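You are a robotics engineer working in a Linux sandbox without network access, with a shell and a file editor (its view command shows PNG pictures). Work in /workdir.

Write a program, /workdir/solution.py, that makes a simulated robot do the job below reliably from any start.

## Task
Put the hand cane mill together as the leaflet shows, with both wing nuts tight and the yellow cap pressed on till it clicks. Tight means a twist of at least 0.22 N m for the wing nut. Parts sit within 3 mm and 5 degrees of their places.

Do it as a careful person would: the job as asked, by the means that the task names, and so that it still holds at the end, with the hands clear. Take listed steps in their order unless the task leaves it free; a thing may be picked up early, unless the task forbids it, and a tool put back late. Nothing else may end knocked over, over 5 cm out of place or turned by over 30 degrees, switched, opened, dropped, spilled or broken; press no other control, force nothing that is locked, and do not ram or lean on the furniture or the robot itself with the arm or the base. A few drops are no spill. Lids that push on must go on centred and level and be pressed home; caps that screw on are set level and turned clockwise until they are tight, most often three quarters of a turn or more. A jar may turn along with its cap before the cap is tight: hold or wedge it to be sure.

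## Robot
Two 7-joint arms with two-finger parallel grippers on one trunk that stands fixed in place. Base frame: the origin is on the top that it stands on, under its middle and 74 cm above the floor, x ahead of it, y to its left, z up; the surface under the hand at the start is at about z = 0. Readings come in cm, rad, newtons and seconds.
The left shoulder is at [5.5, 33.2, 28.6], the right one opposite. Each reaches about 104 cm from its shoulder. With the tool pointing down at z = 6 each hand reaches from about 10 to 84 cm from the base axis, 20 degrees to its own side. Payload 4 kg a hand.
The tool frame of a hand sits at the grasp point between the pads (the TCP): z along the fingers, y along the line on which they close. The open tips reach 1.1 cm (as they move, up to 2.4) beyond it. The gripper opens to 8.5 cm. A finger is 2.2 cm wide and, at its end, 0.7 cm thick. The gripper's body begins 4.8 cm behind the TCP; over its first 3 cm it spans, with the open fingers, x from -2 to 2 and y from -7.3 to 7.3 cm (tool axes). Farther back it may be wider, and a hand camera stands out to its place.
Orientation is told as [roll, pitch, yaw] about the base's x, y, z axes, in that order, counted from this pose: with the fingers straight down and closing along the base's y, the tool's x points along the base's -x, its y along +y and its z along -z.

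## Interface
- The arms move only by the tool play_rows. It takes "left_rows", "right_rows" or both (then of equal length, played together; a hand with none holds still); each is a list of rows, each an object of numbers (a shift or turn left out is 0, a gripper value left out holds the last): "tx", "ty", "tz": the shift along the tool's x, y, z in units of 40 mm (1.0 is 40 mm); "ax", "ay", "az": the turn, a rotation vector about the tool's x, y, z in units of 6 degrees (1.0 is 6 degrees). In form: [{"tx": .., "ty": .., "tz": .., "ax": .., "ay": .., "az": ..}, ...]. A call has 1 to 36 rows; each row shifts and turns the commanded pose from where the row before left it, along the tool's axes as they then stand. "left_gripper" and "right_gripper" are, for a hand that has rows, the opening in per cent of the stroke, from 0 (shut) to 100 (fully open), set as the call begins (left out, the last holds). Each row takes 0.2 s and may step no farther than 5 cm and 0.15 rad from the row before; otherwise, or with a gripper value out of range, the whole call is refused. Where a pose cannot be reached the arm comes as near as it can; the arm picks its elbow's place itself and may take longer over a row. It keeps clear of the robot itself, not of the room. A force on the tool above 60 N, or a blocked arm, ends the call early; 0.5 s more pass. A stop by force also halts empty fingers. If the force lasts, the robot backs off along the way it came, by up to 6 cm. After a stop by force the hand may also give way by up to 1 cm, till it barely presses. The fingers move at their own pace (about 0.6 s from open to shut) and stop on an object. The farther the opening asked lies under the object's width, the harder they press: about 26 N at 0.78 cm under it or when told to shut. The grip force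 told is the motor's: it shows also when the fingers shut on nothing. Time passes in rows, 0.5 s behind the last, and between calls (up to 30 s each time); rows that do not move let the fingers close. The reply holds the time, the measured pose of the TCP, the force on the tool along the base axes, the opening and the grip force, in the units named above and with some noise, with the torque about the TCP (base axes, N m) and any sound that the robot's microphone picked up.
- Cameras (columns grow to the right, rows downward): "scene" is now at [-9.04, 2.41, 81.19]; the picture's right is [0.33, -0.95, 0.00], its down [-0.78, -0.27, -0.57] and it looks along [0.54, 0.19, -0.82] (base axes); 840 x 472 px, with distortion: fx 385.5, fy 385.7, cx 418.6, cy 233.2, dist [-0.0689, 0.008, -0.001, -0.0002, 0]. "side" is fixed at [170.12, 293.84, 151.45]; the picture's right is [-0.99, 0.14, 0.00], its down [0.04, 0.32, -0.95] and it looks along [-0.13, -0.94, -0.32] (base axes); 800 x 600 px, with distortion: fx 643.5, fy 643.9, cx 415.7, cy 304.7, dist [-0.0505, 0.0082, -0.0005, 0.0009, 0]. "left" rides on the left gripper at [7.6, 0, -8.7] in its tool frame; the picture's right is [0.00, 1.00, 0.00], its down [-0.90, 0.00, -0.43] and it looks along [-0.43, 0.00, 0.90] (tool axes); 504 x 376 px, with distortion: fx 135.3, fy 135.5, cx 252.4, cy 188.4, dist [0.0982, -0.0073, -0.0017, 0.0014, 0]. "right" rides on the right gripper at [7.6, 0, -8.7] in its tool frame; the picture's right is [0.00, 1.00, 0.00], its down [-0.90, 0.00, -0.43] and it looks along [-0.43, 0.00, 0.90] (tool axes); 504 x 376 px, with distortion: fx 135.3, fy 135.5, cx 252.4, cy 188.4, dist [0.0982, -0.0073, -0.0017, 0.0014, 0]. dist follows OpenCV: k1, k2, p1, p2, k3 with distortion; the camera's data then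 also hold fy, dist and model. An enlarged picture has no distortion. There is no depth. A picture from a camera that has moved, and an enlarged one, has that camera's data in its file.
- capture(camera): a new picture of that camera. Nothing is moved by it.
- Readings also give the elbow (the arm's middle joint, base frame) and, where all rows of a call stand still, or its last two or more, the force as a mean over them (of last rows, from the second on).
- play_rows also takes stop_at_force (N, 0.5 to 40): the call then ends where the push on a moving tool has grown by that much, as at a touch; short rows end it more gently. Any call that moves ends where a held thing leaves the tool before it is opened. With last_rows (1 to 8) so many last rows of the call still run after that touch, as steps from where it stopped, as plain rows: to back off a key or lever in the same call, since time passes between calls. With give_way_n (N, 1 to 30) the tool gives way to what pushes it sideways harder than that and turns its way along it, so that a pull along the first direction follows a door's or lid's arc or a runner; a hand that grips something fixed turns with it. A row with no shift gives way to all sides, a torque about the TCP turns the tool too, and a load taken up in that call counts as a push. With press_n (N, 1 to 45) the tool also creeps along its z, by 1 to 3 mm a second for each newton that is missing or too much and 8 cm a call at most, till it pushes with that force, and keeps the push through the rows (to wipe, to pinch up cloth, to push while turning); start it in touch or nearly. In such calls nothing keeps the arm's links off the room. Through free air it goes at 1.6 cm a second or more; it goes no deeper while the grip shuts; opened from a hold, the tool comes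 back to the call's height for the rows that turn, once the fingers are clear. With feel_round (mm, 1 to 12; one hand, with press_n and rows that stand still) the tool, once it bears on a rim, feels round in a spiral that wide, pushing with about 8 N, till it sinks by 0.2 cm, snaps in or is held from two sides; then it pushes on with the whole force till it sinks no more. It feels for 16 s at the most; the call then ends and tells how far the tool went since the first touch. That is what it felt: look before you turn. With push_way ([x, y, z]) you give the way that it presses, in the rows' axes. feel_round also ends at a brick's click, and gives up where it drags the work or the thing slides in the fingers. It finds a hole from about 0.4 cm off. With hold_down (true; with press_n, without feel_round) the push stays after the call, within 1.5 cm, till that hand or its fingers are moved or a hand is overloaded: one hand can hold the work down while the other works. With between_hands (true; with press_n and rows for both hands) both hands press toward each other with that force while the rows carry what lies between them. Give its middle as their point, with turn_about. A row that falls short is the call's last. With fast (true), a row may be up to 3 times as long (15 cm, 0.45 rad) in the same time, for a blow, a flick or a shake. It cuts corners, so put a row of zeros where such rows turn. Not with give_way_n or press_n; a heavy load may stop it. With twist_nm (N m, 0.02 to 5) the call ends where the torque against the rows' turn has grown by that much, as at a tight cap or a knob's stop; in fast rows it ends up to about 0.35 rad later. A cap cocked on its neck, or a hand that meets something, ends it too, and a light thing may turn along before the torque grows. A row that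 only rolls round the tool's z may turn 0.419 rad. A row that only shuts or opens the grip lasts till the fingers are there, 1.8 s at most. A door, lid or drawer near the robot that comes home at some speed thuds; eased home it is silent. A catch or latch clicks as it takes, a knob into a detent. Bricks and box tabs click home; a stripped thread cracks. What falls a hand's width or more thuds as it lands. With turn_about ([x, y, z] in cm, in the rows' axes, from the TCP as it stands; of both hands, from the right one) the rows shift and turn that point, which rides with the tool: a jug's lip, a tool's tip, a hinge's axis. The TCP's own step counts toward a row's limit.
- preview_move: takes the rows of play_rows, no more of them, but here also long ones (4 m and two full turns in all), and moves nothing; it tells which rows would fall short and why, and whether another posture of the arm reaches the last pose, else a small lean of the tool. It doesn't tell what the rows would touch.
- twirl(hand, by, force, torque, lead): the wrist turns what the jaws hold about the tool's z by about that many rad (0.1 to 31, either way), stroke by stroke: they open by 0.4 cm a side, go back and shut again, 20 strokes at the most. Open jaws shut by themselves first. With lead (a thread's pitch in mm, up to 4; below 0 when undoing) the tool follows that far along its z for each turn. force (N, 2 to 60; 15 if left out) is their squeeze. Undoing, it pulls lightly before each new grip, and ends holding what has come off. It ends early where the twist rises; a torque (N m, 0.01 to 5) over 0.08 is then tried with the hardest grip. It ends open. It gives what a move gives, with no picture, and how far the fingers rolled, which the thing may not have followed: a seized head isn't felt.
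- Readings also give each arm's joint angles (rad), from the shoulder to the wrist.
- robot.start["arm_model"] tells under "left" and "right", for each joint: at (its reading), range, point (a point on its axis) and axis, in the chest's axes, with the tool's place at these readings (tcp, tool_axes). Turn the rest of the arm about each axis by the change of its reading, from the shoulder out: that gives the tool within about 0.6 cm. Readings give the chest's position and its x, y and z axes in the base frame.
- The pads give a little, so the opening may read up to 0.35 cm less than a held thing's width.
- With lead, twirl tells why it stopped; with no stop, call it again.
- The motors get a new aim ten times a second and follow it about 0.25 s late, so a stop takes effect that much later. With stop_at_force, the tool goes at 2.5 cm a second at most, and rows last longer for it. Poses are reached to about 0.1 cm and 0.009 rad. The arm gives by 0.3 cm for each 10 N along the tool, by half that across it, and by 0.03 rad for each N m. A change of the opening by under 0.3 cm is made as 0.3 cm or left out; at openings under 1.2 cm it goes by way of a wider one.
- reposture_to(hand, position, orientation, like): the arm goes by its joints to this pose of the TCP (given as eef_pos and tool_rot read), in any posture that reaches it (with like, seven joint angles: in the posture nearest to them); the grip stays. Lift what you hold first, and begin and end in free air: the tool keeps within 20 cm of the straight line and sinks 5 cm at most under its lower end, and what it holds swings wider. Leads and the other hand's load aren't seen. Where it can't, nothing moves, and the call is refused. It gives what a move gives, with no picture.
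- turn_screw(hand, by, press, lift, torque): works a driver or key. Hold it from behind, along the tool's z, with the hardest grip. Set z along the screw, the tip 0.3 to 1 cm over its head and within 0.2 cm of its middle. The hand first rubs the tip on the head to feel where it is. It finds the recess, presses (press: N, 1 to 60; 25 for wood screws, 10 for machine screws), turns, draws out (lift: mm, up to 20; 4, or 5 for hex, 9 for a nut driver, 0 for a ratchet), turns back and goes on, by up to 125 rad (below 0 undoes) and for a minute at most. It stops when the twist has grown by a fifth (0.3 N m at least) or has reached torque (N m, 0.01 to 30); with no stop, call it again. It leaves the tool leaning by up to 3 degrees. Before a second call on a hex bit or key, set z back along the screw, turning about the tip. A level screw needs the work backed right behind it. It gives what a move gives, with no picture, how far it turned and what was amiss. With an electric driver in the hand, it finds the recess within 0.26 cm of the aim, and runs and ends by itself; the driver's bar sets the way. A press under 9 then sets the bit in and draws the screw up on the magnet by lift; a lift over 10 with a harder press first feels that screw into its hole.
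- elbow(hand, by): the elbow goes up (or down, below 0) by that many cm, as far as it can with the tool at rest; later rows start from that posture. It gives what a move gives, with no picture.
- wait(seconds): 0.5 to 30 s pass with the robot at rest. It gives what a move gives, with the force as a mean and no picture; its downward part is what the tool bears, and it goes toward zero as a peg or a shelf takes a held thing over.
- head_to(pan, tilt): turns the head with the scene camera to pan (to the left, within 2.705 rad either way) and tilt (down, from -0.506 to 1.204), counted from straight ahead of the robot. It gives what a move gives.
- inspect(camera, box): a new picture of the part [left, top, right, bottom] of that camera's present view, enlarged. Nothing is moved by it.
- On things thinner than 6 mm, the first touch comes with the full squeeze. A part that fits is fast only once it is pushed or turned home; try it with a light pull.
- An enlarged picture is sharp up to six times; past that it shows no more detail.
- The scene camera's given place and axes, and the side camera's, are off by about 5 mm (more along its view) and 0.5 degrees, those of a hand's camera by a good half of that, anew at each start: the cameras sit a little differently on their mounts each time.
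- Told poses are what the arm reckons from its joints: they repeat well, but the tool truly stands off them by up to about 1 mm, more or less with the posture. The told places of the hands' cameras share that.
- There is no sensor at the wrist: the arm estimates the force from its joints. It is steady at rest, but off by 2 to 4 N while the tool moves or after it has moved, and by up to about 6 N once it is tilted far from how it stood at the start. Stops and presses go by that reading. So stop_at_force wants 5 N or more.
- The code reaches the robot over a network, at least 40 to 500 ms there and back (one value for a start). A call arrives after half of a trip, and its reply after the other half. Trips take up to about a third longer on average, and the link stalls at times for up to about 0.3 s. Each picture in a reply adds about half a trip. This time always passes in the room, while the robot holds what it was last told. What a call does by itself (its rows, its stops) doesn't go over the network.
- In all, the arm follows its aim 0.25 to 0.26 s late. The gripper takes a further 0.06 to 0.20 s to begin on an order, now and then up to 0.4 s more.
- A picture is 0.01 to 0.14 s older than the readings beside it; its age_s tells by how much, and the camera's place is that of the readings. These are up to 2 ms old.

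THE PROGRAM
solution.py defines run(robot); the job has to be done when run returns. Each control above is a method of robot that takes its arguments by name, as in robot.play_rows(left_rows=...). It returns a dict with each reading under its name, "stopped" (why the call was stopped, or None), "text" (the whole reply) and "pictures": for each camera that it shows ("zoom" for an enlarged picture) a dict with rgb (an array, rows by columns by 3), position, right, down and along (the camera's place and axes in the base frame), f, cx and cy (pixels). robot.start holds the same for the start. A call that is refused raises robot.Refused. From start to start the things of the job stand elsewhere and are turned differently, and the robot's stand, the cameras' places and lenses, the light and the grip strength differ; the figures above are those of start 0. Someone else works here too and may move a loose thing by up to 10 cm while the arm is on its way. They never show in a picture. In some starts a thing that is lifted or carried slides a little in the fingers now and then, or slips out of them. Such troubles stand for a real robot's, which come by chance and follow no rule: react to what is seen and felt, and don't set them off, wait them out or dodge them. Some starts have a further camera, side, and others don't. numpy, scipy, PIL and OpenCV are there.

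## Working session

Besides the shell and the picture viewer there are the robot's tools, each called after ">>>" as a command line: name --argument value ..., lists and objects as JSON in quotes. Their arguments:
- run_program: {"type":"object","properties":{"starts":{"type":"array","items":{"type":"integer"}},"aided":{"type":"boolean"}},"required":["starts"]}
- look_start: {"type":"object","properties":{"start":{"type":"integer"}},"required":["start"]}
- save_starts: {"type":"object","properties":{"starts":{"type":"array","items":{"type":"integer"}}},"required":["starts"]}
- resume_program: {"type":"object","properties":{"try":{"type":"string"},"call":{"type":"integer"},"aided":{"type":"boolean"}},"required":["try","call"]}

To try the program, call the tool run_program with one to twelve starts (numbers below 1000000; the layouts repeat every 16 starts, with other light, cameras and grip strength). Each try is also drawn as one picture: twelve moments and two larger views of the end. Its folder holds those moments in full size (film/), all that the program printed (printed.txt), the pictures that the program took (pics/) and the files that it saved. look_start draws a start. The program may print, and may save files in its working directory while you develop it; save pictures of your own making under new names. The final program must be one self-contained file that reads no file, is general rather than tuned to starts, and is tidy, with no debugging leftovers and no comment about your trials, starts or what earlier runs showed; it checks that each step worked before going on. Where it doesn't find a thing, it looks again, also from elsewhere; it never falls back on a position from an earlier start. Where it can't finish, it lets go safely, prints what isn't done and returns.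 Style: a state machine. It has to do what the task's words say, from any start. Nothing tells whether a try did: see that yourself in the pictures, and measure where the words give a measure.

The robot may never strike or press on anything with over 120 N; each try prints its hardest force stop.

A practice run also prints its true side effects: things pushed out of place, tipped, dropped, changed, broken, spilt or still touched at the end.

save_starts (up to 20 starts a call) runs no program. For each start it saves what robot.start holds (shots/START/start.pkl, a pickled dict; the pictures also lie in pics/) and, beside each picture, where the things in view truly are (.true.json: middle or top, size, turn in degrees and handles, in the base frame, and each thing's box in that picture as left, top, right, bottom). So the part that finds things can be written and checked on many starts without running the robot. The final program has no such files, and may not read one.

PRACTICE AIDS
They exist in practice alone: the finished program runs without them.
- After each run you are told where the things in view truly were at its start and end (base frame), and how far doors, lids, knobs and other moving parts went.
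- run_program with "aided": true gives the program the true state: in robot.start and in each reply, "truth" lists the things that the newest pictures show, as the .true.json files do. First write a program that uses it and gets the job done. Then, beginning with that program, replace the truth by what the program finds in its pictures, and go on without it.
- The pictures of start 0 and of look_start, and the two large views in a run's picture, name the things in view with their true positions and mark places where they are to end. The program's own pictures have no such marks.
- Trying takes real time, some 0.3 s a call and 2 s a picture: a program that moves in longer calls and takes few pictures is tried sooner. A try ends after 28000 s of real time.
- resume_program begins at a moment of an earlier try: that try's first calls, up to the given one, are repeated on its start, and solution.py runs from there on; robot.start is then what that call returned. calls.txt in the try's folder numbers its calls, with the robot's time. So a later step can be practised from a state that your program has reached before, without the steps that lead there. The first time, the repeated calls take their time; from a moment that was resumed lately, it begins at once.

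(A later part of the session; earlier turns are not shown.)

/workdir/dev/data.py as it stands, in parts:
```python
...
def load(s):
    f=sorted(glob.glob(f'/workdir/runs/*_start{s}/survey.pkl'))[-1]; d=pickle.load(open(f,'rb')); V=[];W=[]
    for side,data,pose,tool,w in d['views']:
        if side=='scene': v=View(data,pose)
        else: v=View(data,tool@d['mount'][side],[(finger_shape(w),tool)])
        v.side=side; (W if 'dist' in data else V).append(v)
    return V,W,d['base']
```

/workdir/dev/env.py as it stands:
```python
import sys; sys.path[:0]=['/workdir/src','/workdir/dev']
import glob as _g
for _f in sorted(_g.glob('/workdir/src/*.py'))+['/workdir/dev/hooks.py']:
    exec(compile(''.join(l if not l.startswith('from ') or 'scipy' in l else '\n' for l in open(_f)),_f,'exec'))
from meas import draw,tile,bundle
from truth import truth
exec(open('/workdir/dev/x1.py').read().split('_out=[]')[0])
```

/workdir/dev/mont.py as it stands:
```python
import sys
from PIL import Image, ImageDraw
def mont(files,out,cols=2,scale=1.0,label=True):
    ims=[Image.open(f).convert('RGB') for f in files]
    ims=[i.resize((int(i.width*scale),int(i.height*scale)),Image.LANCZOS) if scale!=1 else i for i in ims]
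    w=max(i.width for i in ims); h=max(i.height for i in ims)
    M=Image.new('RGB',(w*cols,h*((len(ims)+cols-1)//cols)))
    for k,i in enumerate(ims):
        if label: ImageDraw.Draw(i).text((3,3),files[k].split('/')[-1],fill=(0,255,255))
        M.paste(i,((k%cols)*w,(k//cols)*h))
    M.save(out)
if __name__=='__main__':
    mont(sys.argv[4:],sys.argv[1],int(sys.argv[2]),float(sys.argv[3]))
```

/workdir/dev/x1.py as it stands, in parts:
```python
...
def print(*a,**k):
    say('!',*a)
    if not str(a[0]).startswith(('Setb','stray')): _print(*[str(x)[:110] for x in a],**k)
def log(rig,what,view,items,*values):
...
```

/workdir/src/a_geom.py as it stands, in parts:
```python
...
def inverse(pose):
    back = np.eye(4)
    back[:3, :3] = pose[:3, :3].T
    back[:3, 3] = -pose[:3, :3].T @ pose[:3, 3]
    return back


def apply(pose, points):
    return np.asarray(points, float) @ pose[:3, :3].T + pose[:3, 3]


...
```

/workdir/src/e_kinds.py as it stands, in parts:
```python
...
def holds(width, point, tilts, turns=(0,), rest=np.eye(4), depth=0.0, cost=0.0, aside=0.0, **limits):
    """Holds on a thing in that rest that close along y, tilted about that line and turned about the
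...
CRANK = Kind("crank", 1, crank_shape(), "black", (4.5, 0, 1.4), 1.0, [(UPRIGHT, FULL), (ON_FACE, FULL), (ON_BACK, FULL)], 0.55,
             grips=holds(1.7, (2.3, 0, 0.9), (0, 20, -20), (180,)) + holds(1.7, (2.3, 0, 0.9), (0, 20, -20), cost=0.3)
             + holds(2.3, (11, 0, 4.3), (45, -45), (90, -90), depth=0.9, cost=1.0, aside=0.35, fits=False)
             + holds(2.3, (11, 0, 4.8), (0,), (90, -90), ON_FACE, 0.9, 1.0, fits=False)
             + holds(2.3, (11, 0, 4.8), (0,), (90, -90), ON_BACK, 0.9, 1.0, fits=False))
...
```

```bash
cd /workdir && python3 dev/mont.py /tmp/m.png 3 0.6 runs/053_start61/{411_sight,427_sight,521_sight,524_pinch,537_sight,546_other}.jpg; awk '$1>=598 && $1<=790' runs/053_start63/log.txt | cut -c1-200
```

```text
598 sits 0.88 [-.05 -.00 -.00 .40 -.27 -.24]
598 CHOOSE 16 crank 1.63 ('crank', '[22.5 67.2 1.4]', 'left', False, 20, 0, None) 1341.70
601 sight 0.91 [.00 -.10 .00 .00 -.00 -.15]
602 down [.04 .00 -.02 .42 -.37 .56]
605 askew 0.27 0.35 [.11 .01 .10 .88 76.0 -2.0]
605 check 0.27 [-.51 -.03 -.36 -.42 -6.0 .90] 1.79 -1.40
608 askew 0.27 0.45 [.48 -.11 .70 -.55 81.8 2.4]
608 check 0.45 [.48 -.11 .70 -.55 81.8 2.4] 1.79 0.60
612 * 1376.2 stopped in row 1 (left hand): the force on the tool passed its limit at 84 N (the readings are from after the stop); the commanded pose is now the measured one
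612 line 3 [.11 .09 -.11 1.3 -14.8 -1.2]
613 lower True 0.32
616 sight 0.79 [.65 .20 .00 -.00 .00 -3.8]
619 review crank 352 0.84
619 CHOOSE 16 crank 1.34 ('crank', '[29.4 67.9 1.4]', 'left', False, 0, 0, None) 1385.60
622 sight 0.87 [.03 -.06 .00 -.00 -.00 .37]
623 down [-.01 .01 .00 -.31 -.39 .09]
626 check 0.83 [.00 -.02 .01 .02 .26 -.09] 1.79 -0.60
627 * 1400.2 stopped in row 4 (left hand): the held thing left the tool; the commanded pose is now the measured one
633 seek 0.00 [24.9 68.1 .00] []
633 CHOOSE 16 crank 10.40 ('crank', '[23.6 71.1 1.3]', 'left', False, 45, 2, 0) 1414.90
636 sight 0.69 [.02 -.11 .00 .00 .00 1.4]
637 down [.01 .02 -.00 .03 .36 -.73]
640 check 0.78 [.01 .02 .13 2.2 .49 -.16] 2.27 -0.20
643 check 0.82 [-.00 -.01 .02 -.10 .08 -.07] 2.27 -0.20
645 line 2 [.03 .02 .01 -.29 -.30 .18]
646 lower False -0.04
649 sight 0.82 [-.01 .02 .00 -.00 .00 .04]
649 CHOOSE 16 crank 1.33 ('crank', '[41.8 -13.4 1.4]', 'left', False, 0, 0, None) 1449.30
652 sight 0.85 [-.00 .05 .00 -.00 .00 .56]
653 down [-.05 .03 -.01 .49 .22 .08]
656 check 0.83 [-.06 .02 .04 .13 .14 -.18] 1.79 -0.80
657 * 1468.7 stopped in row 7 (left hand): the held thing left the tool; the commanded pose is now the measured one
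660 seek 0.00 [47.0 -6.0 .00] []
660 CHOOSE 16 crank 8.26 ('crank', '[46.7 -7.7 1.3]', 'left', False, 45, 1, 0) 1473.00
663 sight 0.84 [-.07 .10 .00 -.00 -.00 -.54]
664 down [-.05 .05 -.03 .36 .78 .22]
667 check 0.93 [-.17 .08 .31 2.2 1.2 .90] 2.27 -0.20
671 check 0.88 [-.05 .01 .05 .27 .63 .31] 2.27 0.20
673 line 2 [.03 -.01 -.01 .55 .54 -.22]
674 lower False 0.10
677 sight 0.75 [.01 .01 .00 -.00 .00 .57]
677 CHOOSE 16 crank 1.63 ('crank', '[28.5 67.8 1.4]', 'left', False, 20, 0, None) 1504.60
680 sight 0.89 [-.07 .05 .00 .00 -.00 .33]
681 down [-.00 -.08 -.01 -.09 .61 -.13]
684 askew 0.19 0.41 [.26 .15 .53 .25 78.4 -2.2]
684 check 0.41 [.26 .15 .53 .25 78.4 -2.2] 1.79 -1.00
687 askew 0.37 0.41 [.70 .00 .17 1.0 -60.7 -18.3]
687 check 0.37 [-.25 -.00 -.08 -.27 -2.4 -.43] 1.79 0.80
687 aim 0.08 [-.04 .10 .00 -.00 -.00 .12]
690 line 3 [-.04 -.03 -.01 .39 -.05 .12]
691 lower True 1.88
692 wiggle None [.43 .31 1.5 1.1 -3.0 42.7]
693 askew 0.37 0.73 [-.18 -.16 -1.3 -12.6 12.2 17.9]
693 check 0.73 [-.18 -.16 -1.3 -12.6 12.2 17.9] 2.69 3.60
695 askew 0.51 0.52 [1.4 -.06 .20 .96 -4.0 .16]
695 check 0.51 [1.4 -.05 .17 .64 -4.5 -.03] 1.79 -1.20
695 aim 0.30 [-.13 -.05 .02 -.00 .00 -.10]
697 line 2 [-.02 .01 .01 .35 .72 .20]
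698 lower True 1.04
699 wiggle None [.12 .03 .69 .11 -.30 52.9]
700 askew 0.60 0.63 [.43 -.02 .21 -14.1 4.5 29.8]
700 check 0.60 [-.03 -.01 .00 .07 -.24 -.03] 1.79 -0.30
701 lower True 0.59
702 feel None [-.09 -.09 .29 -2.2 .13 53.9]
703 askew 0.50 0.85 [.05 -.08 -.25 15.8 -5.5 -14.4]
703 check 0.85 [.05 -.08 -.25 15.8 -5.5 -14.4] 1.79 4.90
705 check 0.84 [-.08 -.02 -.05 .06 -.83 .06] 1.79 -0.80
705 aim 0.75 [-.10 -.21 .03 .00 .00 -.06]
707 line 2 [-.00 .04 .00 -.12 .32 .15]
708 lower True 0.75
709 wiggle None [.28 .02 .71 -.75 .07 39.4]
710 check 0.72 [.11 .01 .06 -.30 1.4 -.46] 1.79 5.70
711 lower True 0.58
712 feel None [.14 .08 .51 -.81 .50 35.2]
713 check 0.74 [-.04 -.04 -.06 .27 -.49 .22] 1.79 8.30
714 lower True 0.60
717 sits 0.45 [.05 -.06 1.7 2.2 -1.5 13.4]
718 * 1616.2 heard: thud
720 sits 0.31 [.35 .17 .97 -.79 3.1 43.5]
725 sits 0.49 [.20 -.16 .11 .35 .89 -45.4]
728 sits 0.45 [-.15 .10 1.4 -2.1 3.1 -37.6]
734 seek 0.00 [30.6 29.1 .00] []
734 CHOOSE 16 crank 15.82 ('crank', '[18.1 24.7 1.3]', 'left', False, 40, 2, 2) 1650.50
739 sight 0.65 [-.05 .09 .00 -.00 .00 .90]
740 down [-.08 -.05 -.00 .49 -.14 -.84]
743 askew 0.41 0.48 [-.51 .04 1.1 -1.9 1.1 -.60]
743 check 0.41 [.01 .09 .13 -.97 1.5 -1.7] 0.81 -4.00
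746 askew 0.44 0.67 [-.07 -.04 .09 -.98 .07 -.78]
746 check 0.67 [-.07 -.04 .09 -.98 .07 -.78] 0.81 0.40
750 line 3 [.07 .03 .05 -.45 -.19 .94]
751 lower False -0.02
754 sight 0.63 [.19 .20 .00 .00 -.00 .72]
754 CHOOSE 16 crank 8.84 ('crank', '[46.7 19.6 1.3]', 'right', False, 45, 2, 0) 1718.90
759 sight 0.86 [.05 -.11 .00 .00 -.00 .35]
760 down [.00 .09 -.04 -.28 -.49 .03]
763 check 0.94 [-.07 .07 .24 -2.2 .17 -1.5] 2.27 -2.40
766 check 0.91 [-.01 .00 .01 -.04 .30 -.02] 2.27 -1.50
767 line 1 [.01 .04 .00 .07 .29 .47]
768 lower False 0.13
771 sight 0.83 [-.01 .04 .00 -.00 .00 .14]
771 CHOOSE 16 crank 2.23 ('crank', '[44.6 -2.5 1.4]', 'left', False, 20, 0, None) 1755.00
775 elbow 5.8 [32.38 21.29 59.19] [ 0.44  0.76 -0.25  1.47 -0.21  1.    1.85]
777 sight 0.90 [.05 -.02 .00 .00 -.00 -.91]
778 down [-.00 -.05 .01 -.53 -.53 .50]
781 check 0.72 [-.04 -.08 .16 .20 -4.8 -.44] 1.79 -2.00
782 * 1783.0 heard: thud
782 * 1783.0 stopped in row 11 (left hand): the held thing left the tool; the commanded pose is now the measured one
788 seek 0.00 [37.9 9.7 .00] []
788 CHOOSE 16 crank 11.14 ('crank', '[41.7 4.1 1.3]', 'left', False, 45, 1, 0) 1800.60
```

View /tmp/m.png

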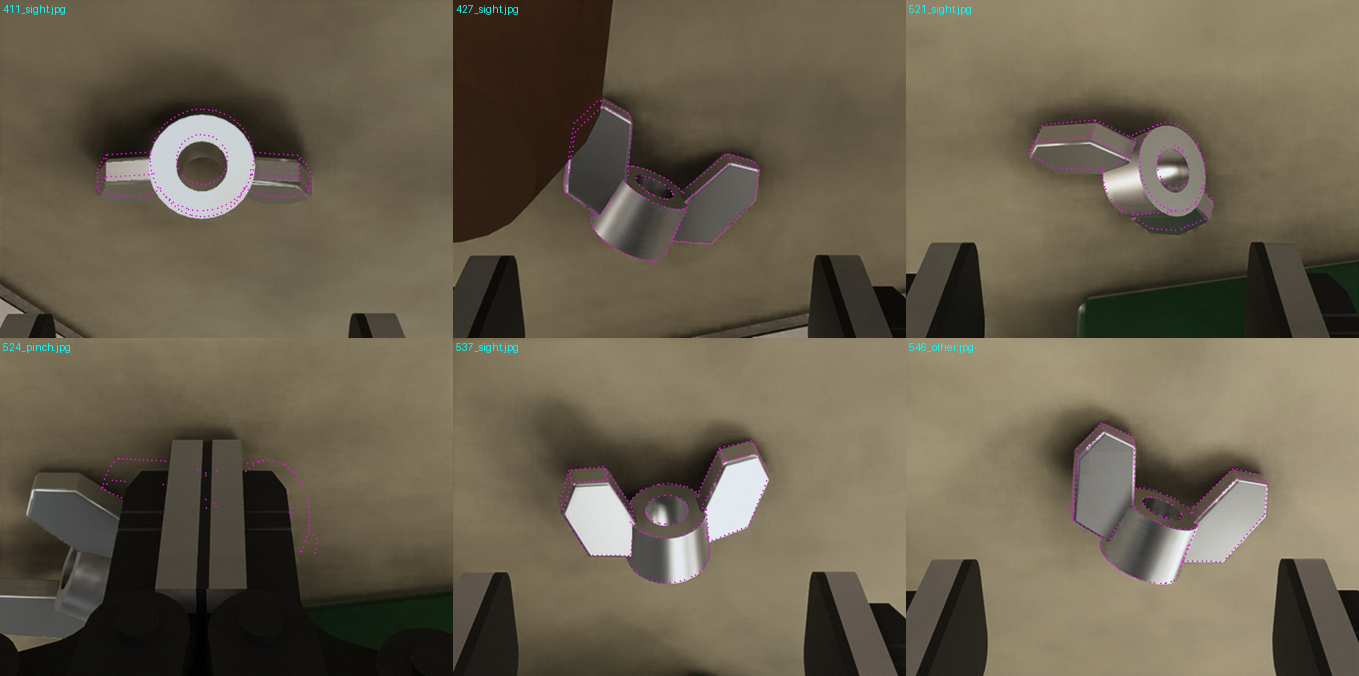

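```bash
cd /workdir && python3 dev/mont.py /tmp/m2.png 3 0.6 runs/053_start63/{605_check,608_check,684_check,687_check,693_check,713_check}.jpg; awk '$1>=790' runs/053_start63/log.txt | cut -c1-200 | grep -v " down "
```

```text
791 sight 0.68 [-.10 -.04 .00 -.00 .00 -.79]
795 check 0.75 [.02 -.06 .12 -1.7 .29 .33] 2.27 -2.30
797 elbow 4.3 [41.51 21.99 48.41] [ 0.32  1.08 -0.14  1.05 -0.61  1.38  2.18]
799 check 0.77 [-.02 .01 .04 -.17 .16 .04] 2.27 -0.30
800 line 1 [-.00 .02 -.10 .03 .14 -.26]
801 lower False -0.00
804 sight 0.82 [.03 -.03 .00 .00 .00 -.11]
804 CHOOSE 16 crank 2.09 ('crank', '[44.6 -2.6 1.4]', 'right', False, 20, 0, None) 1830.10
809 sight 0.87 [.01 .05 .00 .00 -.00 -.12]
813 check 0.86 [-.02 -.07 -.04 .35 .20 .24] 1.79 -1.00
816 check 0.82 [.00 -.02 .00 -.11 -.23 .22] 1.79 -1.30
816 aim 0.59 [-.12 -.01 -.00 .00 .00 .25]
817 line 1 [.01 -.02 .00 -.02 -.18 -.46]
818 lower True 1.77
819 wiggle None [-.07 .14 1.3 1.1 .95 -.74]
820 check 0.85 [.12 .01 -.05 -.20 -12.0 -.60] 1.79 2.40
821 level [.00 .00 .00 -10.9 .50 -.03] [.08 -.13 -.19 -1.3 -.58 .16]
822 lower False 0.02
825 sits 0.87 [.04 -.11 .09 -3.4 -.26 1.5]
825 CHOOSE 17 cap 0.30 ('cap', '[48.6 63.1 1.1]', 'left', False, 0, 0, None) 1876.30
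830 sight 0.87 [.01 .01 .00 .00 -.00 -.00]
834 check 0.84 [-.06 .01 .05 .05 -1.9 -.26] 2.44 0.00
837 check 0.85 [.03 .00 -.04 -.14 .54 .26] 2.44 1.50
837 aim 0.57 [-.08 -.04 -.01 -.00 -.00 -.05]
841 line 3 [.09 -.04 .04 -.77 -.60 -.03]
842 lower False 0.07
853 * 1923.1 heard: snap
853 press ['heard: snap'] 17.50 [.06 -.06 -.70 -.20 -.20 .20]
855 sits 0.92 [.04 -.02 .08 .80 .36 -1.7]
```

View /tmp/m2.png

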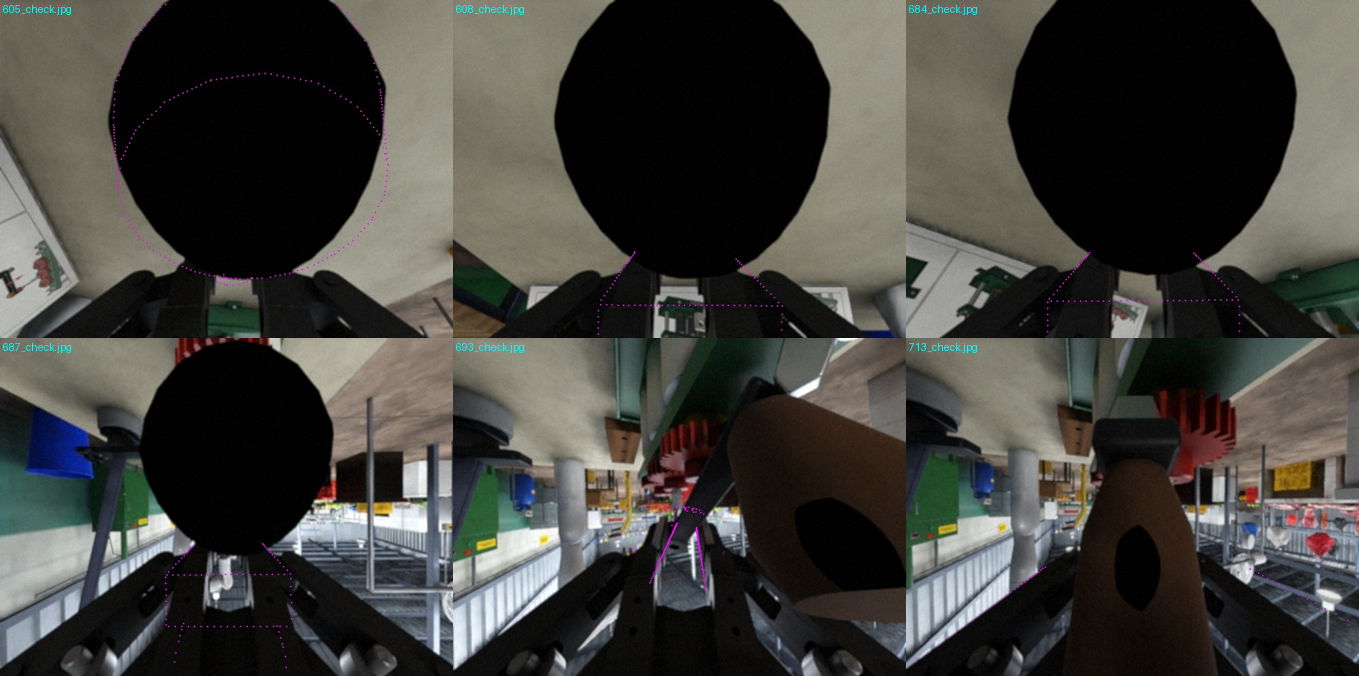

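```bash
cd /workdir && for f in runs/05[023]_start*/log.txt runs/04[35]_start*/log.txt; do awk -v f=$(basename $(dirname $f)) '/CHOOSE 16 crank/ && /None\) /{if(s)print s; s=f" "$5" "$11" "$13; on=1; next} /CHOOSE/{if(on&&s){print s; s=""}; on=0} on&&($2=="check"||$2=="aim"||$2=="sits"){s=s" "substr($2,1,1)$3} END{if(s)print s}' $f; done | cut -c1-150; cat src/h_plan.py
```

```text
050_start40 0.58 False, 0, c0.77 c0.78 a0.71 c0.79 s0.84
050_start41 2.79 False, 0, c0.70 c0.74 a0.82 c0.73 s0.90
050_start42 3.24 False, 0, c0.88 c0.88 a0.67 c0.87 s0.90
050_start44 0.58 False, 0, c0.72 c0.75 a0.74 c0.90 s0.86
050_start45 2.44 False, 0, c0.92 c0.86 a0.71 c0.82 s0.86
050_start46 1.10 False, 0, c0.86
050_start46 1.33 False, 0, c0.80 c0.79 a0.74 c0.78 s0.85
052_start48 0.57 False, 0, c0.83 c0.89 a0.77 c0.89 s0.88
052_start49 0.54 False, 0, c0.74 c0.76 a0.68 c0.76 c0.75 s0.84
052_start50 0.57 False, 0, c0.75 c0.77 a0.83 c0.73 s0.88
052_start51 3.69 False, 0, c0.80 c0.79 a0.75 c0.84 s0.79
052_start52 0.59 False, 0, c0.72 c0.74 a0.69 c0.89 s0.83
052_start53 0.58 False, 0, c0.73 c0.76 a0.75 c0.85 s0.85
052_start54 4.16 False, 0, c0.88 c0.77 a0.67 c0.78 s0.83
052_start55 0.73 False, 0, c0.86 c0.86 a0.69 c0.83 s0.82
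053_start56 0.57 False, 0, c0.72 c0.74 a0.68 c0.74 c0.72 s0.85
053_start57 2.74 False, 0, c0.72 c0.81 a0.70 c0.84 c0.85 s0.61 s0.66
053_start58 3.24 False, 0, c0.86 c0.83 a0.59 c0.79 s0.83
053_start59 4.58 False, 0, c0.88 c0.83 a0.76 c0.88 s0.90
053_start60 0.57 False, 0, c0.79
053_start60 0.64 False, 0, c0.86 c0.89 a0.68 c0.87 s0.84
053_start62 1.12 False, 0, c0.84 c0.86 a0.69 c0.87 s0.86
053_start63 1.63 False, 0, c0.27 c0.45
053_start63 1.34 False, 0, c0.83
053_start63 1.33 False, 0, c0.83
053_start63 1.63 False, 0, c0.41 c0.37 a0.08 c0.73 c0.51 a0.30 c0.60 c0.85 c0.84 a0.75 c0.72 c0.74 s0.45 s0.31 s0.49 s0.45
053_start63 2.23 False, 0, c0.72
053_start63 2.09 False, 0, c0.86 c0.82 a0.59 c0.85 s0.87
043_start24 0.57 False, 0, c0.86 c0.89 a0.74 c0.88 s0.89
043_start27 4.61 False, 0, c0.76 c0.76 a0.76 c0.73 c0.71 s0.80
043_start28 0.58 False, 0, c0.74 c0.77 a0.67 c0.89 s0.85
043_start31 1.63 False, 0, c0.86 c0.90 a0.70 c0.89 s0.86
043_start32 0.57 False, 0,
043_start32 0.57 False, 0, c0.70 c0.75 a0.81 c0.80 s0.84
043_start35 3.68 False, 0, c0.80 c0.83 a0.80 c0.83 c0.74 s0.84
045_start29 2.44 False, 0, c0.91 c0.88 a0.81 c0.84 c0.87 s0.86
045_start30 1.12 False, 0, c0.88 c0.90 a0.71 c0.87 s0.86
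045_start33 0.54 False, 0, c0.81 c0.89 a0.80 c0.88 s0.87
045_start34 0.58 False, 0, c0.68 c0.68 a0.71 c0.67 s0.61 s0.81
045_start37 0.58 False, 0, c0.74
045_start37 1.48 False, 0, c0.78 c0.64 a0.64 c0.79 c0.73 s0.85
045_start38 4.16 False, 0, c0.85 c0.80 a0.70 c0.83 s0.85
045_start39 0.73 False, 0, c0.89 c0.88 a0.65 c0.88 s0.85
from g_world import *  # DEV


# ----------------------------------------------------------------------------------------------
# Choosing the arm and the hold, and where a part has to be set down to be taken anew
# ----------------------------------------------------------------------------------------------
REGRIP, RAKING = 4.0, 6.0  # the cost of setting a part down on the way, and of dragging it by its top
SHAKY = ((LONG, 0), (SHORT, 0), (NUT, 2))  # rests in which nothing is set down on the table
STRADDLE = 2.4  # the opening that the ways are checked with at least, since the fingers may close round a stud
NUDGES = np.vstack([ring(length, 0, 12) for length in (3.0, 5.5, 9.0)])


class Leg:
    """One carry or drag. grasp: the tool's pose in the thing's frame. end: the thing's pose at the end,
    and rest its way of lying there, or None at its seat."""

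    def __init__(self, arm, hold, grasp, end, rest, dragged=False):
        self.arm, self.hold, self.grasp, self.end, self.rest, self.dragged = arm, hold, grasp, end, rest, dragged


def reach_costs(arm, poses, rise):
    """How hard it is for the arm to come down to each pose from so much higher."""
    margin = np.minimum(arm.postures(poses)[1], arm.postures(shift(z=rise) @ poses)[1])
    return np.where(margin > 0, 2.5 * np.maximum(0, 1 - margin / 0.4) ** 2, np.inf)


def tool_costs(world, relief, tools, hold, rise=7.0, upright=0.5):
    """For each arm, the cost of the hold at each of the tool's poses. upright weighs the tool's lean."""
    costs = np.full((len(world.arms), *tools.shape[:-2]), np.inf)
    usable = (np.abs(tools[..., 2, 1]) < hold.roll) & (tools[..., 2, 2] < -math.cos(hold.lean))
    costs[:, usable] = [reach_costs(arm, tools[usable], rise) for arm in world.arms]
    usable &= np.isfinite(costs).any(0)
    if usable.any():
        tools = tools[usable]
        lean = np.arccos(np.clip(-tools[:, 2, 2], -1, 1))
        failed = sum(np.abs((tools - tool) * (3, 3, 3, 1)).max((1, 2)) < 1.0 for tool in world.shunned)
        costs[:, usable] += hold.cost + relief.crowding(tools, max(hold.width, STRADDLE * hold.fits), hold.opening) + upright * lean ** 2 + 3.0 * failed
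    return costs


def hold_costs(world, relief, kind, poses, sweep=(0.0,), **options):
    """The cost of each hold on the thing at each pose, by pose, arm, hold and turn that leaves it alike.
    The hand has to be able to turn it there through the angles of sweep."""
    placed = np.array([(np.array(poses) @ turn(z=angle))[:, None] @ kind.alike for angle in sweep])
    costs = np.array([tool_costs(world, relief, placed @ hold.pose, hold, **options).max(1) for hold in kind.holds])
    return costs.transpose(2, 1, 0, 3)


def stands(world, relief, thing, nudges=()):
    """The (pose, rest) pairs in which the thing can be set down: at a free spot, nudged, or in the rack."""
    kind = thing.kind
    rests = [rest for rest in range(len(kind.rests)) if (kind, rest) not in SHAKY]
    stops = [(shift(*nudge) @ thing.pose, thing.rest) for nudge in nudges if thing.rest or thing.rest == 0 and kind not in ROLLERS]
    stops += [(shift(*spot) @ pose, rest) for spot in relief.free_spots(world.top) for rest in rests for pose in kind.turns(rest, PI / 4)]
    clear = relief.gaps([pose for pose, _ in stops], kind.cloud)[2] > -0.1 if stops else []
    stops = [(pose, rest) for (pose, rest), free in zip(stops, clear) if free and world.on_top(apply(pose, kind.cloud[::10]))]
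    if kind in ROLLERS and world.rack:
        others = [other.middle for other in world.loose if other is not thing]
        holes = [world.rack.pose @ shift(x=x, z=RACK_TOP - STUB) for x in RACK_HOLES]
        stops += [(hole, 0) for hole in holes if all(np.linalg.norm((other - hole[:3, 3])[:2]) > 6 for other in others)]
    return stops


def pinches(thing):
    """Holds that do for moving the thing as it lies. The less squarely and fully the pads meet it, the worse they are."""
    cloud, found = apply(thing.pose, thing.kind.fine_cloud), []
    lengthwise = heading(np.linalg.eigh(np.cov(cloud[:, :2].T))[1][:, 1])
    for yaw in lengthwise + np.arange(12) * PI / 12:
        local = apply(turn(z=-yaw), cloud)
        for x in np.arange(local[:, 0].min() + 0.5, local[:, 0].max() - 0.4, 0.3 + 0.06 * thing.kind.radius):
            wide = local[np.abs(local[:, 0] - x) < 1.2]
            band = wide[(np.abs(wide[:, 0] - x) < 0.85) & (wide[:, 2] > 0.33)]
            if len(band) < 10:
                continue
            low, high = wide[:, 1].min(), wide[:, 1].max()
            one, other = band[band[:, 1] < band[:, 1].min() + 0.08], band[band[:, 1] > band[:, 1].max() - 0.08]
            skew = np.linalg.norm(np.maximum(0, np.maximum(one.min(0) - other.max(0), other.min(0) - one.max(0)))[::2]) / (high - low)
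            cost = 4 * skew + 3 * (high - low - np.ptp(band[:, 1])) + 0.05 * abs(x - local[:, 0].mean())
            if high - low < 6.5 and cost < 2.5:
                point = x, (low + high) / 2, max(0.11, min(one[:, 2].max(), other[:, 2].max()) - 1.0)
                for hold in holds(math.ceil((high - low) * 5) / 5, point, ANY_TILT[:6], (0, 180), cost=cost):
                    found.append(Hold(inverse(thing.pose) @ turn(z=yaw) @ hold.pose, hold.width, hold.cost, roll=0.35, fits=False))
    itself = Relief([thing.body])
    return [hold for hold in found if itself.gaps([thing.pose @ hold.pose], np.vstack(hand_points(hold.opening + 0.6)))[0, 0] > 0.1]


def rakes(thing):
    """Holds with shut fingers that only bear on the thing's top, to drag it where no finger fits beside it."""
    cloud = apply(thing.pose, thing.kind.fine_cloud)
    top = cloud[cloud[:, 2] > cloud[:, 2].max() - 0.15].mean(0)
    return [Hold(inverse(thing.pose) @ hold.pose, 0.0, RAKING + 2 * np.linalg.norm(aside), fits=False)
            for aside in (np.zeros(3), *ring(0.7, 0, 6)) for hold in holds(0.0, top + aside, (0, 40, -40), range(0, 360, 30))]


def plan_pinch(world, now, then, thing, stops, remaining):
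    """The cost and leg of the best way to one of the stops with a pinch: a drag, or a carry if the thing hangs
    in balance. From each stop the rest of the way costs remaining. now, then: the reliefs at both ends."""
    ends = np.array([pose for pose, _ in stops])
    ways = np.linspace(thing.pose, ends, 7, axis=1)
    drags = np.flatnonzero((np.abs(ends - thing.pose)[:, :3, :3].max((1, 2)) < 1e-6) & (np.linalg.norm(ends - thing.pose, axis=(1, 2)) < 10))
    buried = [(now.clearances(ways[end], thing.kind.cloud)[0] < -0.1).sum(1) for end in drags]
    drags = [end for end, counts in zip(drags, buried) if counts.max() <= counts[0]]
    found = [(tool_costs(world, now, thing.pose[None] @ hold.pose, hold), hold) for hold in pinches(thing) + rakes(thing)]
    found.sort(key=lambda pinch: pinch[0].min())
    weight, best = apply(thing.pose, thing.kind.cloud.mean(0)), (np.inf, None)
    for taking, hold in found[:150]:
        tool, costs = thing.pose @ hold.pose, np.full((2, len(world.arms), len(stops)), np.inf)
        if taking.min() + remaining.min() >= best[0]:
            break
        if hold.width and np.linalg.norm((apply(tool, (0, 0, 1.2)) - weight)[:2]) < 2.2:
            costs[0] = 1.0 + 2 * hold.cost + taking + tool_costs(world, then, ends @ hold.pose, hold)
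        if drags:
            across = np.abs(unit((ends[drags] - thing.pose)[:, :3, 3]) @ np.cross(UP, tool[:3, 1]))
            costs[1][:, drags] = tool_costs(world, now, ways[drags] @ hold.pose, hold).max(2) + across
        costs += remaining
        dragged, arm, end = np.unravel_index(costs.argmin(), costs.shape)
        if costs.min() < best[0]:
            best = costs.min(), Leg(world.arms[arm], hold, hold.pose, *stops[end], bool(dragged))
    return best


def plan(world, thing, seat, coming=()):
    """The cost of bringing the thing to the seat, and the first leg. With coming, the bodies that
    are to be fitted before it, that leg only makes it ready."""
    kind, now, then = thing.kind, world.relief(thing), Relief([*world.bodies(thing), *coming])
    taking = hold_costs(world, now, kind, [thing.pose])[0]
    ends = [(pose, None) for pose in seat.poses(world)]
    leaving = hold_costs(world, then, kind, [pose for pose, _ in ends], seat.sweep, rise=seat.rise, upright=seat.upright)
    leaving[:, :, [not hold.fits for hold in kind.holds]] = np.inf
    totals = taking.min(2) + leaving.min(3) + (np.inf if coming else 0)
    if totals.min() > REGRIP and (stops := stands(world, then, thing, NUDGES)):
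        standing = hold_costs(world, then, kind, [pose for pose, _ in stops])
        onward = leaving.min((0, 3))
        for _ in range(3):
            remaining = REGRIP + (standing.min(3) + onward).min((1, 2))
            onward = np.minimum(onward, (standing.min(3) + remaining[:, None, None]).min(0))
        ends, leaving = ends + stops, np.concatenate([leaving, standing + remaining[:, None, None, None]])
        totals = np.concatenate([totals, taking.min(2) + leaving[-len(stops):].min(3)])
        if taking.min() > REGRIP or np.isinf(totals.min()):
            cost, leg = plan_pinch(world, now, then, thing, stops, remaining)
            if cost < totals.min():
                return cost, leg
    end, arm, hold = np.unravel_index(totals.argmin(), totals.shape)
    taken, left = kind.alike[taking[arm, hold].argmin()], kind.alike[leaving[end, arm, hold].argmin()]
    pose, rest = ends[end]
    return totals.min(), Leg(world.arms[arm], kind.holds[hold], taken @ kind.holds[hold].pose, pose @ left @ inverse(taken), rest)


def plan_aside(world, carry):
    """The best leg that sets the held thing down again, or None."""
    thing, leg = carry.thing, carry.leg
    kind, relief = thing.kind, world.relief(thing)
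    stops = stands(world, relief, thing)
    if leg.dragged or not stops:
        return None
    ends = np.array([pose for pose, _ in stops])[:, None] @ kind.alike
    costs = tool_costs(world, relief, ends @ leg.grasp, leg.hold)[world.arms.index(leg.arm)]
    stop, left = np.unravel_index(costs.argmin(), costs.shape)
    return Leg(leg.arm, leg.hold, leg.grasp, ends[stop, left], stops[stop][1]) if np.isfinite(costs.min()) else None


def hemmed_in(world, thing, coming):
    """Whether the thing will be hard to take once the coming bodies stand on the mill, and was not before."""
    fixed = [*world.robot, *(other.body for other in world.things if other not in world.loose)]
    now, then = (hold_costs(world, Relief(bodies), thing.kind, [thing.pose]).min() for bodies in (fixed, [*fixed, *coming]))
    return then >= now + 2.0
```

```bash
cd /workdir && cat > /tmp/t.py <<'E'
exec(open('/workdir/dev/t_plan.py').read().split("if __name__")[0])
for i,h in enumerate(CRANK.holds[:6]):
    T=inverse(h.pose)
    print(i,h.cost, 'handle top',np.round(apply(T,(11,0,7.7)),1),'hub',np.round(apply(T,(0,0,1.5)),1))
import pickle,glob
for f in sorted(glob.glob('runs/05[023]_start*/log.txt')+glob.glob('runs/04[35]_start*/log.txt')):
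    for l in open(f):
        if 'CHOOSE 16 crank' in l and 'None)' in l: print(f[5:16], l.split('crank')[1].split()[0], l.split(',')[-3], end=' | ')
E
python3 /tmp/t.py; grep -n "def hand_points" -A22 src/d_arm.py src/c_shapes.py src/g_world.py | cut -c1-220; grep -n "def crank_shape" -A8 src/c_shapes.py | cut -c1-220
```

```text
0 0.0 handle top [ 8.7 -0.  -4.4] hub [-2.3  0.   1.8]
1 0.0 handle top [10.1 -0.  -0.9] hub [-2.4  0.   1.2]
2 0.0 handle top [ 6.3 -0.  -6.9] hub [-1.9  0.   2.7]
3 0.3 handle top [-8.7  0.  -4.4] hub [2.3 0.  1.8]
4 0.3 handle top [-6.3  0.  -6.9] hub [1.9 0.  2.7]
5 0.3 handle top [-10.1   0.   -0.9] hub [2.4 0.  1.2]
043_start24 0.57  20 | 043_start27 4.61  20 | 043_start28 0.58  20 | 043_start31 1.63  20 | 043_start32 0.57  20 | 043_start32 0.57  20 | 043_start35 3.68  20 | 045_start29 2.44  20 | 045_start30 1.12  0 | 045_start33 0.54  20 | 045_start34 0.58  20 | 045_start37 0.58  20 | 045_start37 1.48  20 | 045_start38 4.16  20 | 045_start39 0.73  0 | 050_start40 0.58  20 | 050_start41 2.79  20 | 050_start42 3.24  0 | 050_start44 0.58  20 | 050_start45 2.44  20 | 050_start46 1.10  0 | 050_start46 1.33  0 | 052_start48 0.57  20 | 052_start49 0.54  20 | 052_start50 0.57  20 | 052_start51 3.69  20 | 052_start52 0.59  20 | 052_start53 0.58  20 | 052_start54 4.16  20 | 052_start55 0.73  0 | 053_start56 0.57  20 | 053_start57 2.74  20 | 053_start58 3.24  0 | 053_start59 4.58  20 | 053_start60 0.57  20 | 053_start60 0.64  0 | 053_start62 1.12  0 | 053_start63 1.63  20 | 053_start63 1.34  0 | 053_start63 1.33  0 | 053_start63 1.63  20 | 053_start63 2.23  20 | 053_start63 2.09  20 | src/g_world.py:15:def hand_points(*widths):
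src/g_world.py-16-    """Points on the fingers at these openings, and on the rest of the hand at the last."""
src/g_world.py-17-    return np.vstack([finger_shape(width).cloud(0.7) for width in widths]), hand_shape(widths[-1]).cloud(1.5)
src/g_world.py-18-
src/g_world.py-19-
src/g_world.py-20-class Relief:
src/g_world.py-21-    """The heights of the bodies over the table, widened by each of the margins."""
src/g_world.py-22-    CELL, CORNER, SIZE = 0.2, np.array([-40.0, -100.0]), (800, 1050)
src/g_world.py-23-
src/g_world.py-24-    def __init__(self, bodies, floor=0.0, margins=MARGINS):
src/g_world.py-25-        solids = [apply(pose, corners) for shape, pose in bodies for corners in shape.corners]
src/g_world.py-26-        self.heights = np.full((len(margins), *self.SIZE), floor, np.float32)
src/g_world.py-27-        for corners in sorted(solids, key=lambda corners: corners[:, 2].max()):
src/g_world.py-28-            top = max(floor, float(corners[:, 2].max()))
src/g_world.py-29-            outline = cv2.convexHull(np.round((corners[:, 1::-1] - self.CORNER[::-1]) / self.CELL * 8).astype(np.int32))
src/g_world.py-30-            for heights, margin in zip(self.heights, margins):
src/g_world.py-31-                cv2.fillConvexPoly(heights, outline, top, shift=3)
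src/g_world.py-32-                cv2.polylines(heights, [outline], True, top, math.ceil(2 * margin / self.CELL - 0.01), shift=3)
src/g_world.py-33-
src/g_world.py-34-    def clearances(self, poses, points):
src/g_world.py-35-        """For each margin, pose and point, how high the point stays over the heights."""
src/g_world.py-36-        placed = np.asarray(poses, np.float32)[:, :3] @ np.c_[points, np.ones(len(points))].T.astype(np.float32)
src/g_world.py-37-        x, y = (np.clip((placed[:, k] - self.CORNER[k]) / self.CELL + 0.5, 0, self.SIZE[k] - 1).astype(int) for k in (0, 1))
77:def crank_shape():
78-    shape = Shape().lathe([(1.3, 0), (1.3, HUB_HEIGHT)]).box((1.0, 12.2), (-0.85, 0.85), (1.3, 2.0))
79-    shape.lathe([(0.77, 2.01), (1.15, 3.4), (1.15, 7.0), (0.8, 7.8)], x=11.0).lathe([(0.8, 0), (0.8, 1.29)], 6, False, x=11.0)
80-    return shape.outline(ring(0.6, HUB_HEIGHT, 6), UP).outline(ring(0.6, 0, 6), -UP)
81-
82-
83-def cap_shape():
84-    return Shape().lathe([(1.25, 0), (1.25, 1.9), (0.95, 2.2)]).outline(ring(0.42, 0), -UP)
85-
```

```bash
cd /workdir && cat src/f_find.py; grep -n "^SHOWS\|^PLAIN\|^BUMP\|SHOWS, \|PLAIN =" src/*.py | head -5; grep -h askew runs/05*/log.txt runs/04[5-9]*/log.txt | cut -c1-100 | awk '$4>$3+0.12'
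```

```text
from e_kinds import *  # DEV


# ----------------------------------------------------------------------------------------------
# Finding things in pictures
# ----------------------------------------------------------------------------------------------
LIKELY, SURE = 0.36, 0.55  # scores of agreement
DEPTH_DOUBT = 0.025  # how far a camera may err about the height of a thing at rest


def colours(view, region):
    """Masks of the parts' colours in the region, told apart from the table's, which fills most of it."""
    logs = np.log(cv2.GaussianBlur(view.smooth, (0, 0), 1.0) + 4)
    tones = np.dstack([logs[..., 0] - logs[..., 1], logs[..., 2] - logs[..., 1], logs[..., 1]])
    samples = tones[::4, ::4][region[::4, ::4]]
    table = np.array([0.09, -0.19, 0])
    for near in (0.3, 0.15, 0.08):
        close = np.abs(samples - table)[:, :2].max(1) < near
        table = np.median(samples[close], 0) if close.any() else table
    red, blue, light = np.moveaxis(tones - table, 2, 0)
    grey = (np.abs(red + 0.05) < 0.2) & (blue - red > 0.085)
    masks = dict(red=(red > 0.62) & (blue > -0.3), yellow=(blue < -0.5) & (red > 0.05), green=red < -0.35,
                 brown=(red > 0.25) & (red < 0.62) & (blue > -0.5) & (blue < -0.05),
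                 table=(np.abs(red) < 0.12) & (np.abs(blue) < 0.13) & (light > -0.75),
                 black=grey & (light < -0.9), pale=grey & (light > -1.0) | (np.abs(red) < 0.2) & (blue > -0.1) & (light > 0.55))
    return {name: mask & region for name, mask in masks.items()}


def prepare(view, area):
    """Notes the colours in the part of the view that shows the area (a shape and its pose) unhidden."""
    view.region = view.cover(*area)
    for screen in view.screens:
        view.region &= ~view.cover(*screen, 3)
    view.colours = colours(view, view.region)
    return view


def agreement(views, thing, screens=()):
    """How well the thing's edges and colour show, from 0 to 1, in the two views that show it best."""
    scores = []
    for view in views:
        inside = view.cover(*thing.body)
        if not view.clear(thing.middle[None])[0] or (inside & view.region).sum() < max(30, 0.35 * inside.sum()):
            continue
        around = view.cover(*thing.body, 2 + round(0.25 * thing.kind.spot * view.scale(thing.middle))) & ~inside
        mask = view.colours[thing.kind.colour]
        colour = min(1, mask[inside & view.region].mean() / thing.kind.fill) * (1 - 0.8 * mask[around].sum() / (around.sum() + 1))
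        colour *= min(1, 0.4 + 3 * view.colours["table"][around].sum() / (around.sum() + 1))
        whole = view.holds(view.pixels(apply(thing.pose, thing.kind.corners))).mean()
        scores.append(edge_support([view], *thing.body, screens) * colour * (0.5 + 0.5 * whole))
    best = sorted(scores, reverse=True)[:2] or [0.0]
    return max(0.9 * best[0] if len(best) < 2 else 0.7 * best[0] + 0.3 * best[1], 0.8 * best[0])


def showing(views, thing):
    return [view for view in views if view.holds(view.pixels(thing.middle), -thing.kind.radius * view.scale(thing.middle))]


def refit(views, thing):
    near = showing(views, thing)
    thing.pose = fit(near, *thing.body, thing.doubt, (6, 4, 3), shift(*thing.middle))
    thing.score = agreement(near, thing)
    return thing


def closest_fit(view, thing, poses, span, screens, keep=5):
    """The thing where its edges fit best, tried where it is and within span of the poses. Its score is their support."""
    shape = thing.kind.shape
    poses = [thing.pose, *(pose for _, pose in search(view, shape, poses, span, keep=keep, screens=screens))]
    support, pose = best_fit(view, shape, poses, np.maximum(thing.doubt, (0, 0, DEPTH_DOUBT, 0, 0, 0)), shift(*thing.middle), screens)
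    if thing.rest is not None:
        pose[2, 3] = thing.pose[2, 3]
    return Thing(thing.kind, pose, thing.rest, support)


def other_ways(view, thing, span, screens):
    """The best reading of the thing if it may lie in any way. One that leans has to fit clearly better."""
    kind, middle, readings = thing.kind, shift(*thing.middle), []
    for rest in range(len(kind.rests)):
        poses = [shift(*thing.middle[:2]) @ pose for pose in kind.turns(rest, min(0.26, 0.75 / kind.spread(rest)))]
        readings.append(closest_fit(view, Thing(kind, poses[0], rest), poses, span, screens))
    tilts = np.vstack([np.zeros(3), *(ring(angle, 0, 12) for angle in (0.25, 0.5, 0.8))])
    for start in (thing, max(readings, key=lambda reading: reading.score)):
        poses = [moved(start.pose, (0, 0, 0, *tilt), middle) for tilt in tilts]
        poses = [shift(z=-apply(pose, kind.corners)[:, 2].min()) @ pose for pose in poses]
        readings.append(closest_fit(view, Thing(kind, start.pose, None), poses, span, screens, 8))
    return max(readings, key=lambda reading: reading.score - 0.12 * (reading.rest is None))


def guesses(view, kind, pixel, mask):
    """The ways in which a thing of this kind could make the patch of the mask at that pixel."""
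    found = []
    patch = np.argwhere(mask)[:, ::-1]
    for rest, (pose, _) in enumerate(kind.rests):
        level = apply(pose, kind.middle)[2]
        spread = kind.spread(rest)
        middle, reach = pixel, spread * view.scale(view.on_level(pixel, level))
        for _ in range(4):
            near = patch[np.linalg.norm(patch - middle, axis=1) < reach]
            middle = near.mean(0) if len(near) else middle
        place = shift(*view.on_level(middle, level)[:2])
        span = max(1.5, 0.5 * spread, 0.25 * kind.radius)
        poses = [place @ turned for turned in kind.turns(rest, min(0.26, 0.75 / spread))]
        for score, best in search(view, kind.shape, poses, span, keep=2, apart=0.3):
            if score > 0.12:
                found.append(refit([view], Thing(kind, best, rest)))
    return found


def overlap(one, other):
    """Whether two things would stand in each other."""
    apart = np.linalg.norm(one.middle - other.middle)
    if not 1.0 < apart < one.kind.radius + other.kind.radius:
        return apart <= 1.0
    middle, prints = min(one, other, key=lambda thing: thing.kind.radius).middle, np.zeros((2, 160, 160), np.uint8)
    for footprint, thing in zip(prints, (one, other)):
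        for corners in thing.kind.shape.corners:
            cv2.fillConvexPoly(footprint, cv2.convexHull(((apply(thing.pose, corners) - middle)[:, :2] * 5 + 80).astype(np.int32)), 1)
    return prints.all(0).sum() > 0.4 * prints.sum((1, 2)).min()


def candidates(view, views, kinds, known=()):
    """The likely readings of the view's coloured patches that the known things leave unexplained, fitted to all views."""
    found = []
    for colour in dict.fromkeys(kind.colour for kind in kinds):
        alike = [kind for kind in kinds if kind.colour == colour]
        size = min(kind.spot for kind in alike) * view.scale(view.on_level(view.size / 2, 0))
        mask, fresh = view.colours[colour].astype(np.uint8), [*known, *found]
        for _ in range(14):
            for thing in fresh:
                if thing.score > SURE:
                    mask[view.cover(*thing.body, 4)] = 0
            fill = cv2.GaussianBlur(mask.astype(np.float32), (0, 0), 0.9 * size)
            if fill.max() < 0.13:
                break
            pixel = np.array(np.unravel_index(fill.argmax(), fill.shape)[::-1])
            tried = sorted((guess for kind in alike for guess in guesses(view, kind, pixel, mask)), key=lambda guess: -guess.score)
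            cv2.circle(mask, pixel.tolist(), int(1.8 * size), 0, -1)
            fresh = [refit(views, guess) for guess in tried[:6] if guess.score > max(0.25, 0.6 * tried[0].score)]
            found += fresh
    return found


def rivals(thing, pool):
    """The readings of the thing's place that agree with the pictures nearly as well as it does."""
    return [other for other in pool if other.score > 0.8 * thing.score and overlap(thing, other)]


def family(kind):
    """The rollers count as one kind till they are compared."""
    return SHORT if kind is LONG else kind


def choose(views, pool, wanted, known=()):
    """The things of the wanted kinds (one entry for each thing) that the pool of readings holds.
    Of rival readings the one wins that explains the most edges."""
    wanted, found = [family(kind) for kind in wanted], []
    pool = sorted((thing for thing in pool if thing.score > LIKELY), key=lambda thing: -thing.score)
    while pool := [thing for thing in pool if family(thing.kind) in wanted and not any(overlap(thing, other) for other in [*known, *found])]:
        near = showing(views, pool[0])
        found.append(max(rivals(pool[0], pool), key=lambda thing: (edge_hits(near, *thing.body) - 0.5).sum()))
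        wanted.remove(family(found[-1].kind))
    return found


def differ(one, other):
    """Whether two readings tell of different things, or of one that lies another way."""
    if family(one.kind) is not family(other.kind) or one.rest != other.rest:
        return True
    return one.period >= PI and abs(wrap(rotvec(one.pose @ inverse(other.pose))[2], one.period)) > 0.4


def longness(views, roller, screens=()):
    """How much better the long roller's shaft explains the edges there than the short one's."""
    long, short = ((edge_hits(views, kind.shape, roller.pose, screens) - 0.4).sum() for kind in (LONG, SHORT))
    return long - short
src/i_rig.py:8:BUMP = 14.0  # N, at which the hand stops on its way down
src/i_rig.py:9:SHOWS, PLAIN = 0.45, 0.62  # the share of a thing's edges that must show for it to be there, and to leave no doubt
205 askew 0.55 0.79 [-.39 -.01 2.2 .13 -22.4 .06]
498 askew 0.29 0.72 [.20 -.00 -.01 -.04 .26 34.7]
502 askew 0.44 0.76 [-.07 .01 -.10 -1.9 -.17 -21.1]
608 askew 0.27 0.45 [.48 -.11 .70 -.55 81.8 2.4]
684 askew 0.19 0.41 [.26 .15 .53 .25 78.4 -2.2]
693 askew 0.37 0.73 [-.18 -.16 -1.3 -12.6 12.2 17.9]
703 askew 0.50 0.85 [.05 -.08 -.25 15.8 -5.5 -14.4]
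746 askew 0.44 0.67 [-.07 -.04 .09 -.98 .07 -.78]
451 askew 0.42 0.78 [.06 .04 .10 1.7 .08 26.0]
```

```bash
cd /workdir && sed -n 1,60p dev/hooks.py | cut -c1-200; cat > /tmp/t.py <<'E'
exec(open('/workdir/dev/t_plan.py').read().split("if __name__")[0])
import pickle
d=pickle.load(open('runs/053_start61/411_sight.pkl','rb'))
print(type(d), [type(x) for x in d] if isinstance(d,(list,tuple)) else d.keys())
E
python3 /tmp/t.py
```

```text
import pickle,io,sys,time
np.set_printoptions(precision=2,suppress=True,linewidth=200)
def _names():
    g=globals(); return {id(v):k for k,v in g.items() if isinstance(v,(type,Kind,Shape)) or type(v).__name__=='function'}|{id(h):('H',k,i) for k,v in g.items() if isinstance(v,Kind) for i,h in enumera
def snapshot(obj,path,robot=None):
    N=_names()
    class P(pickle.Pickler):
        def persistent_id(s,o):
            if robot is not None and o is robot: return 'ROBOT'
            if type(o).__name__=='View': return ('V',cv2.imencode('.png',o.rgb)[1],o.focal,o.middle,o.pose,o.screens)
            return N.get(id(o))
    P(open(path,'wb')).dump(obj)
def restore(path,robot=None):
    g=globals()
    class U(pickle.Unpickler):
        def persistent_load(s,k):
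            if k=='ROBOT': return robot
            if isinstance(k,str): return g[k]
            if k[0]=='V': return View(dict(rgb=k[1] if k[1].ndim==3 else cv2.imdecode(k[1],1),f=k[2],cx=k[3][0],cy=k[3][1]),k[4],k[5])
            if k[0]=='E': return g['SEATS'][k[1]]
            return g[k[1]].holds[k[2]] if k[0]=='H' else g[k[1]].shape
    return U(open(path,'rb')).load()
_call=Link.call
def _counted(self,control,**kw):
    self.n=getattr(self,'n',0)+1
    r=_call(self,control,**kw)
    for l in r['text'].splitlines():
        if l.startswith('heard') or (l.startswith('stopped') and 'as much as was asked' not in l and 'torque grew' not in l and 'it sank' not in l): say(self.n,'*',r['clock'],l[:170])
    return r
Link.call=_counted
def delta(a,b): return np.r_[(b[:3,3]-a[:3,3]),rotvec(b@inverse(a))*100].round(2)
Arm.fence=NoneTraceback (most recent call last):
  File "/tmp/t.py", line 3, in <module>
    d=pickle.load(open('runs/053_start61/411_sight.pkl','rb'))
_pickle.UnpicklingError: A load persistent id instruction was encountered, but no persistent_load function was specified.
```

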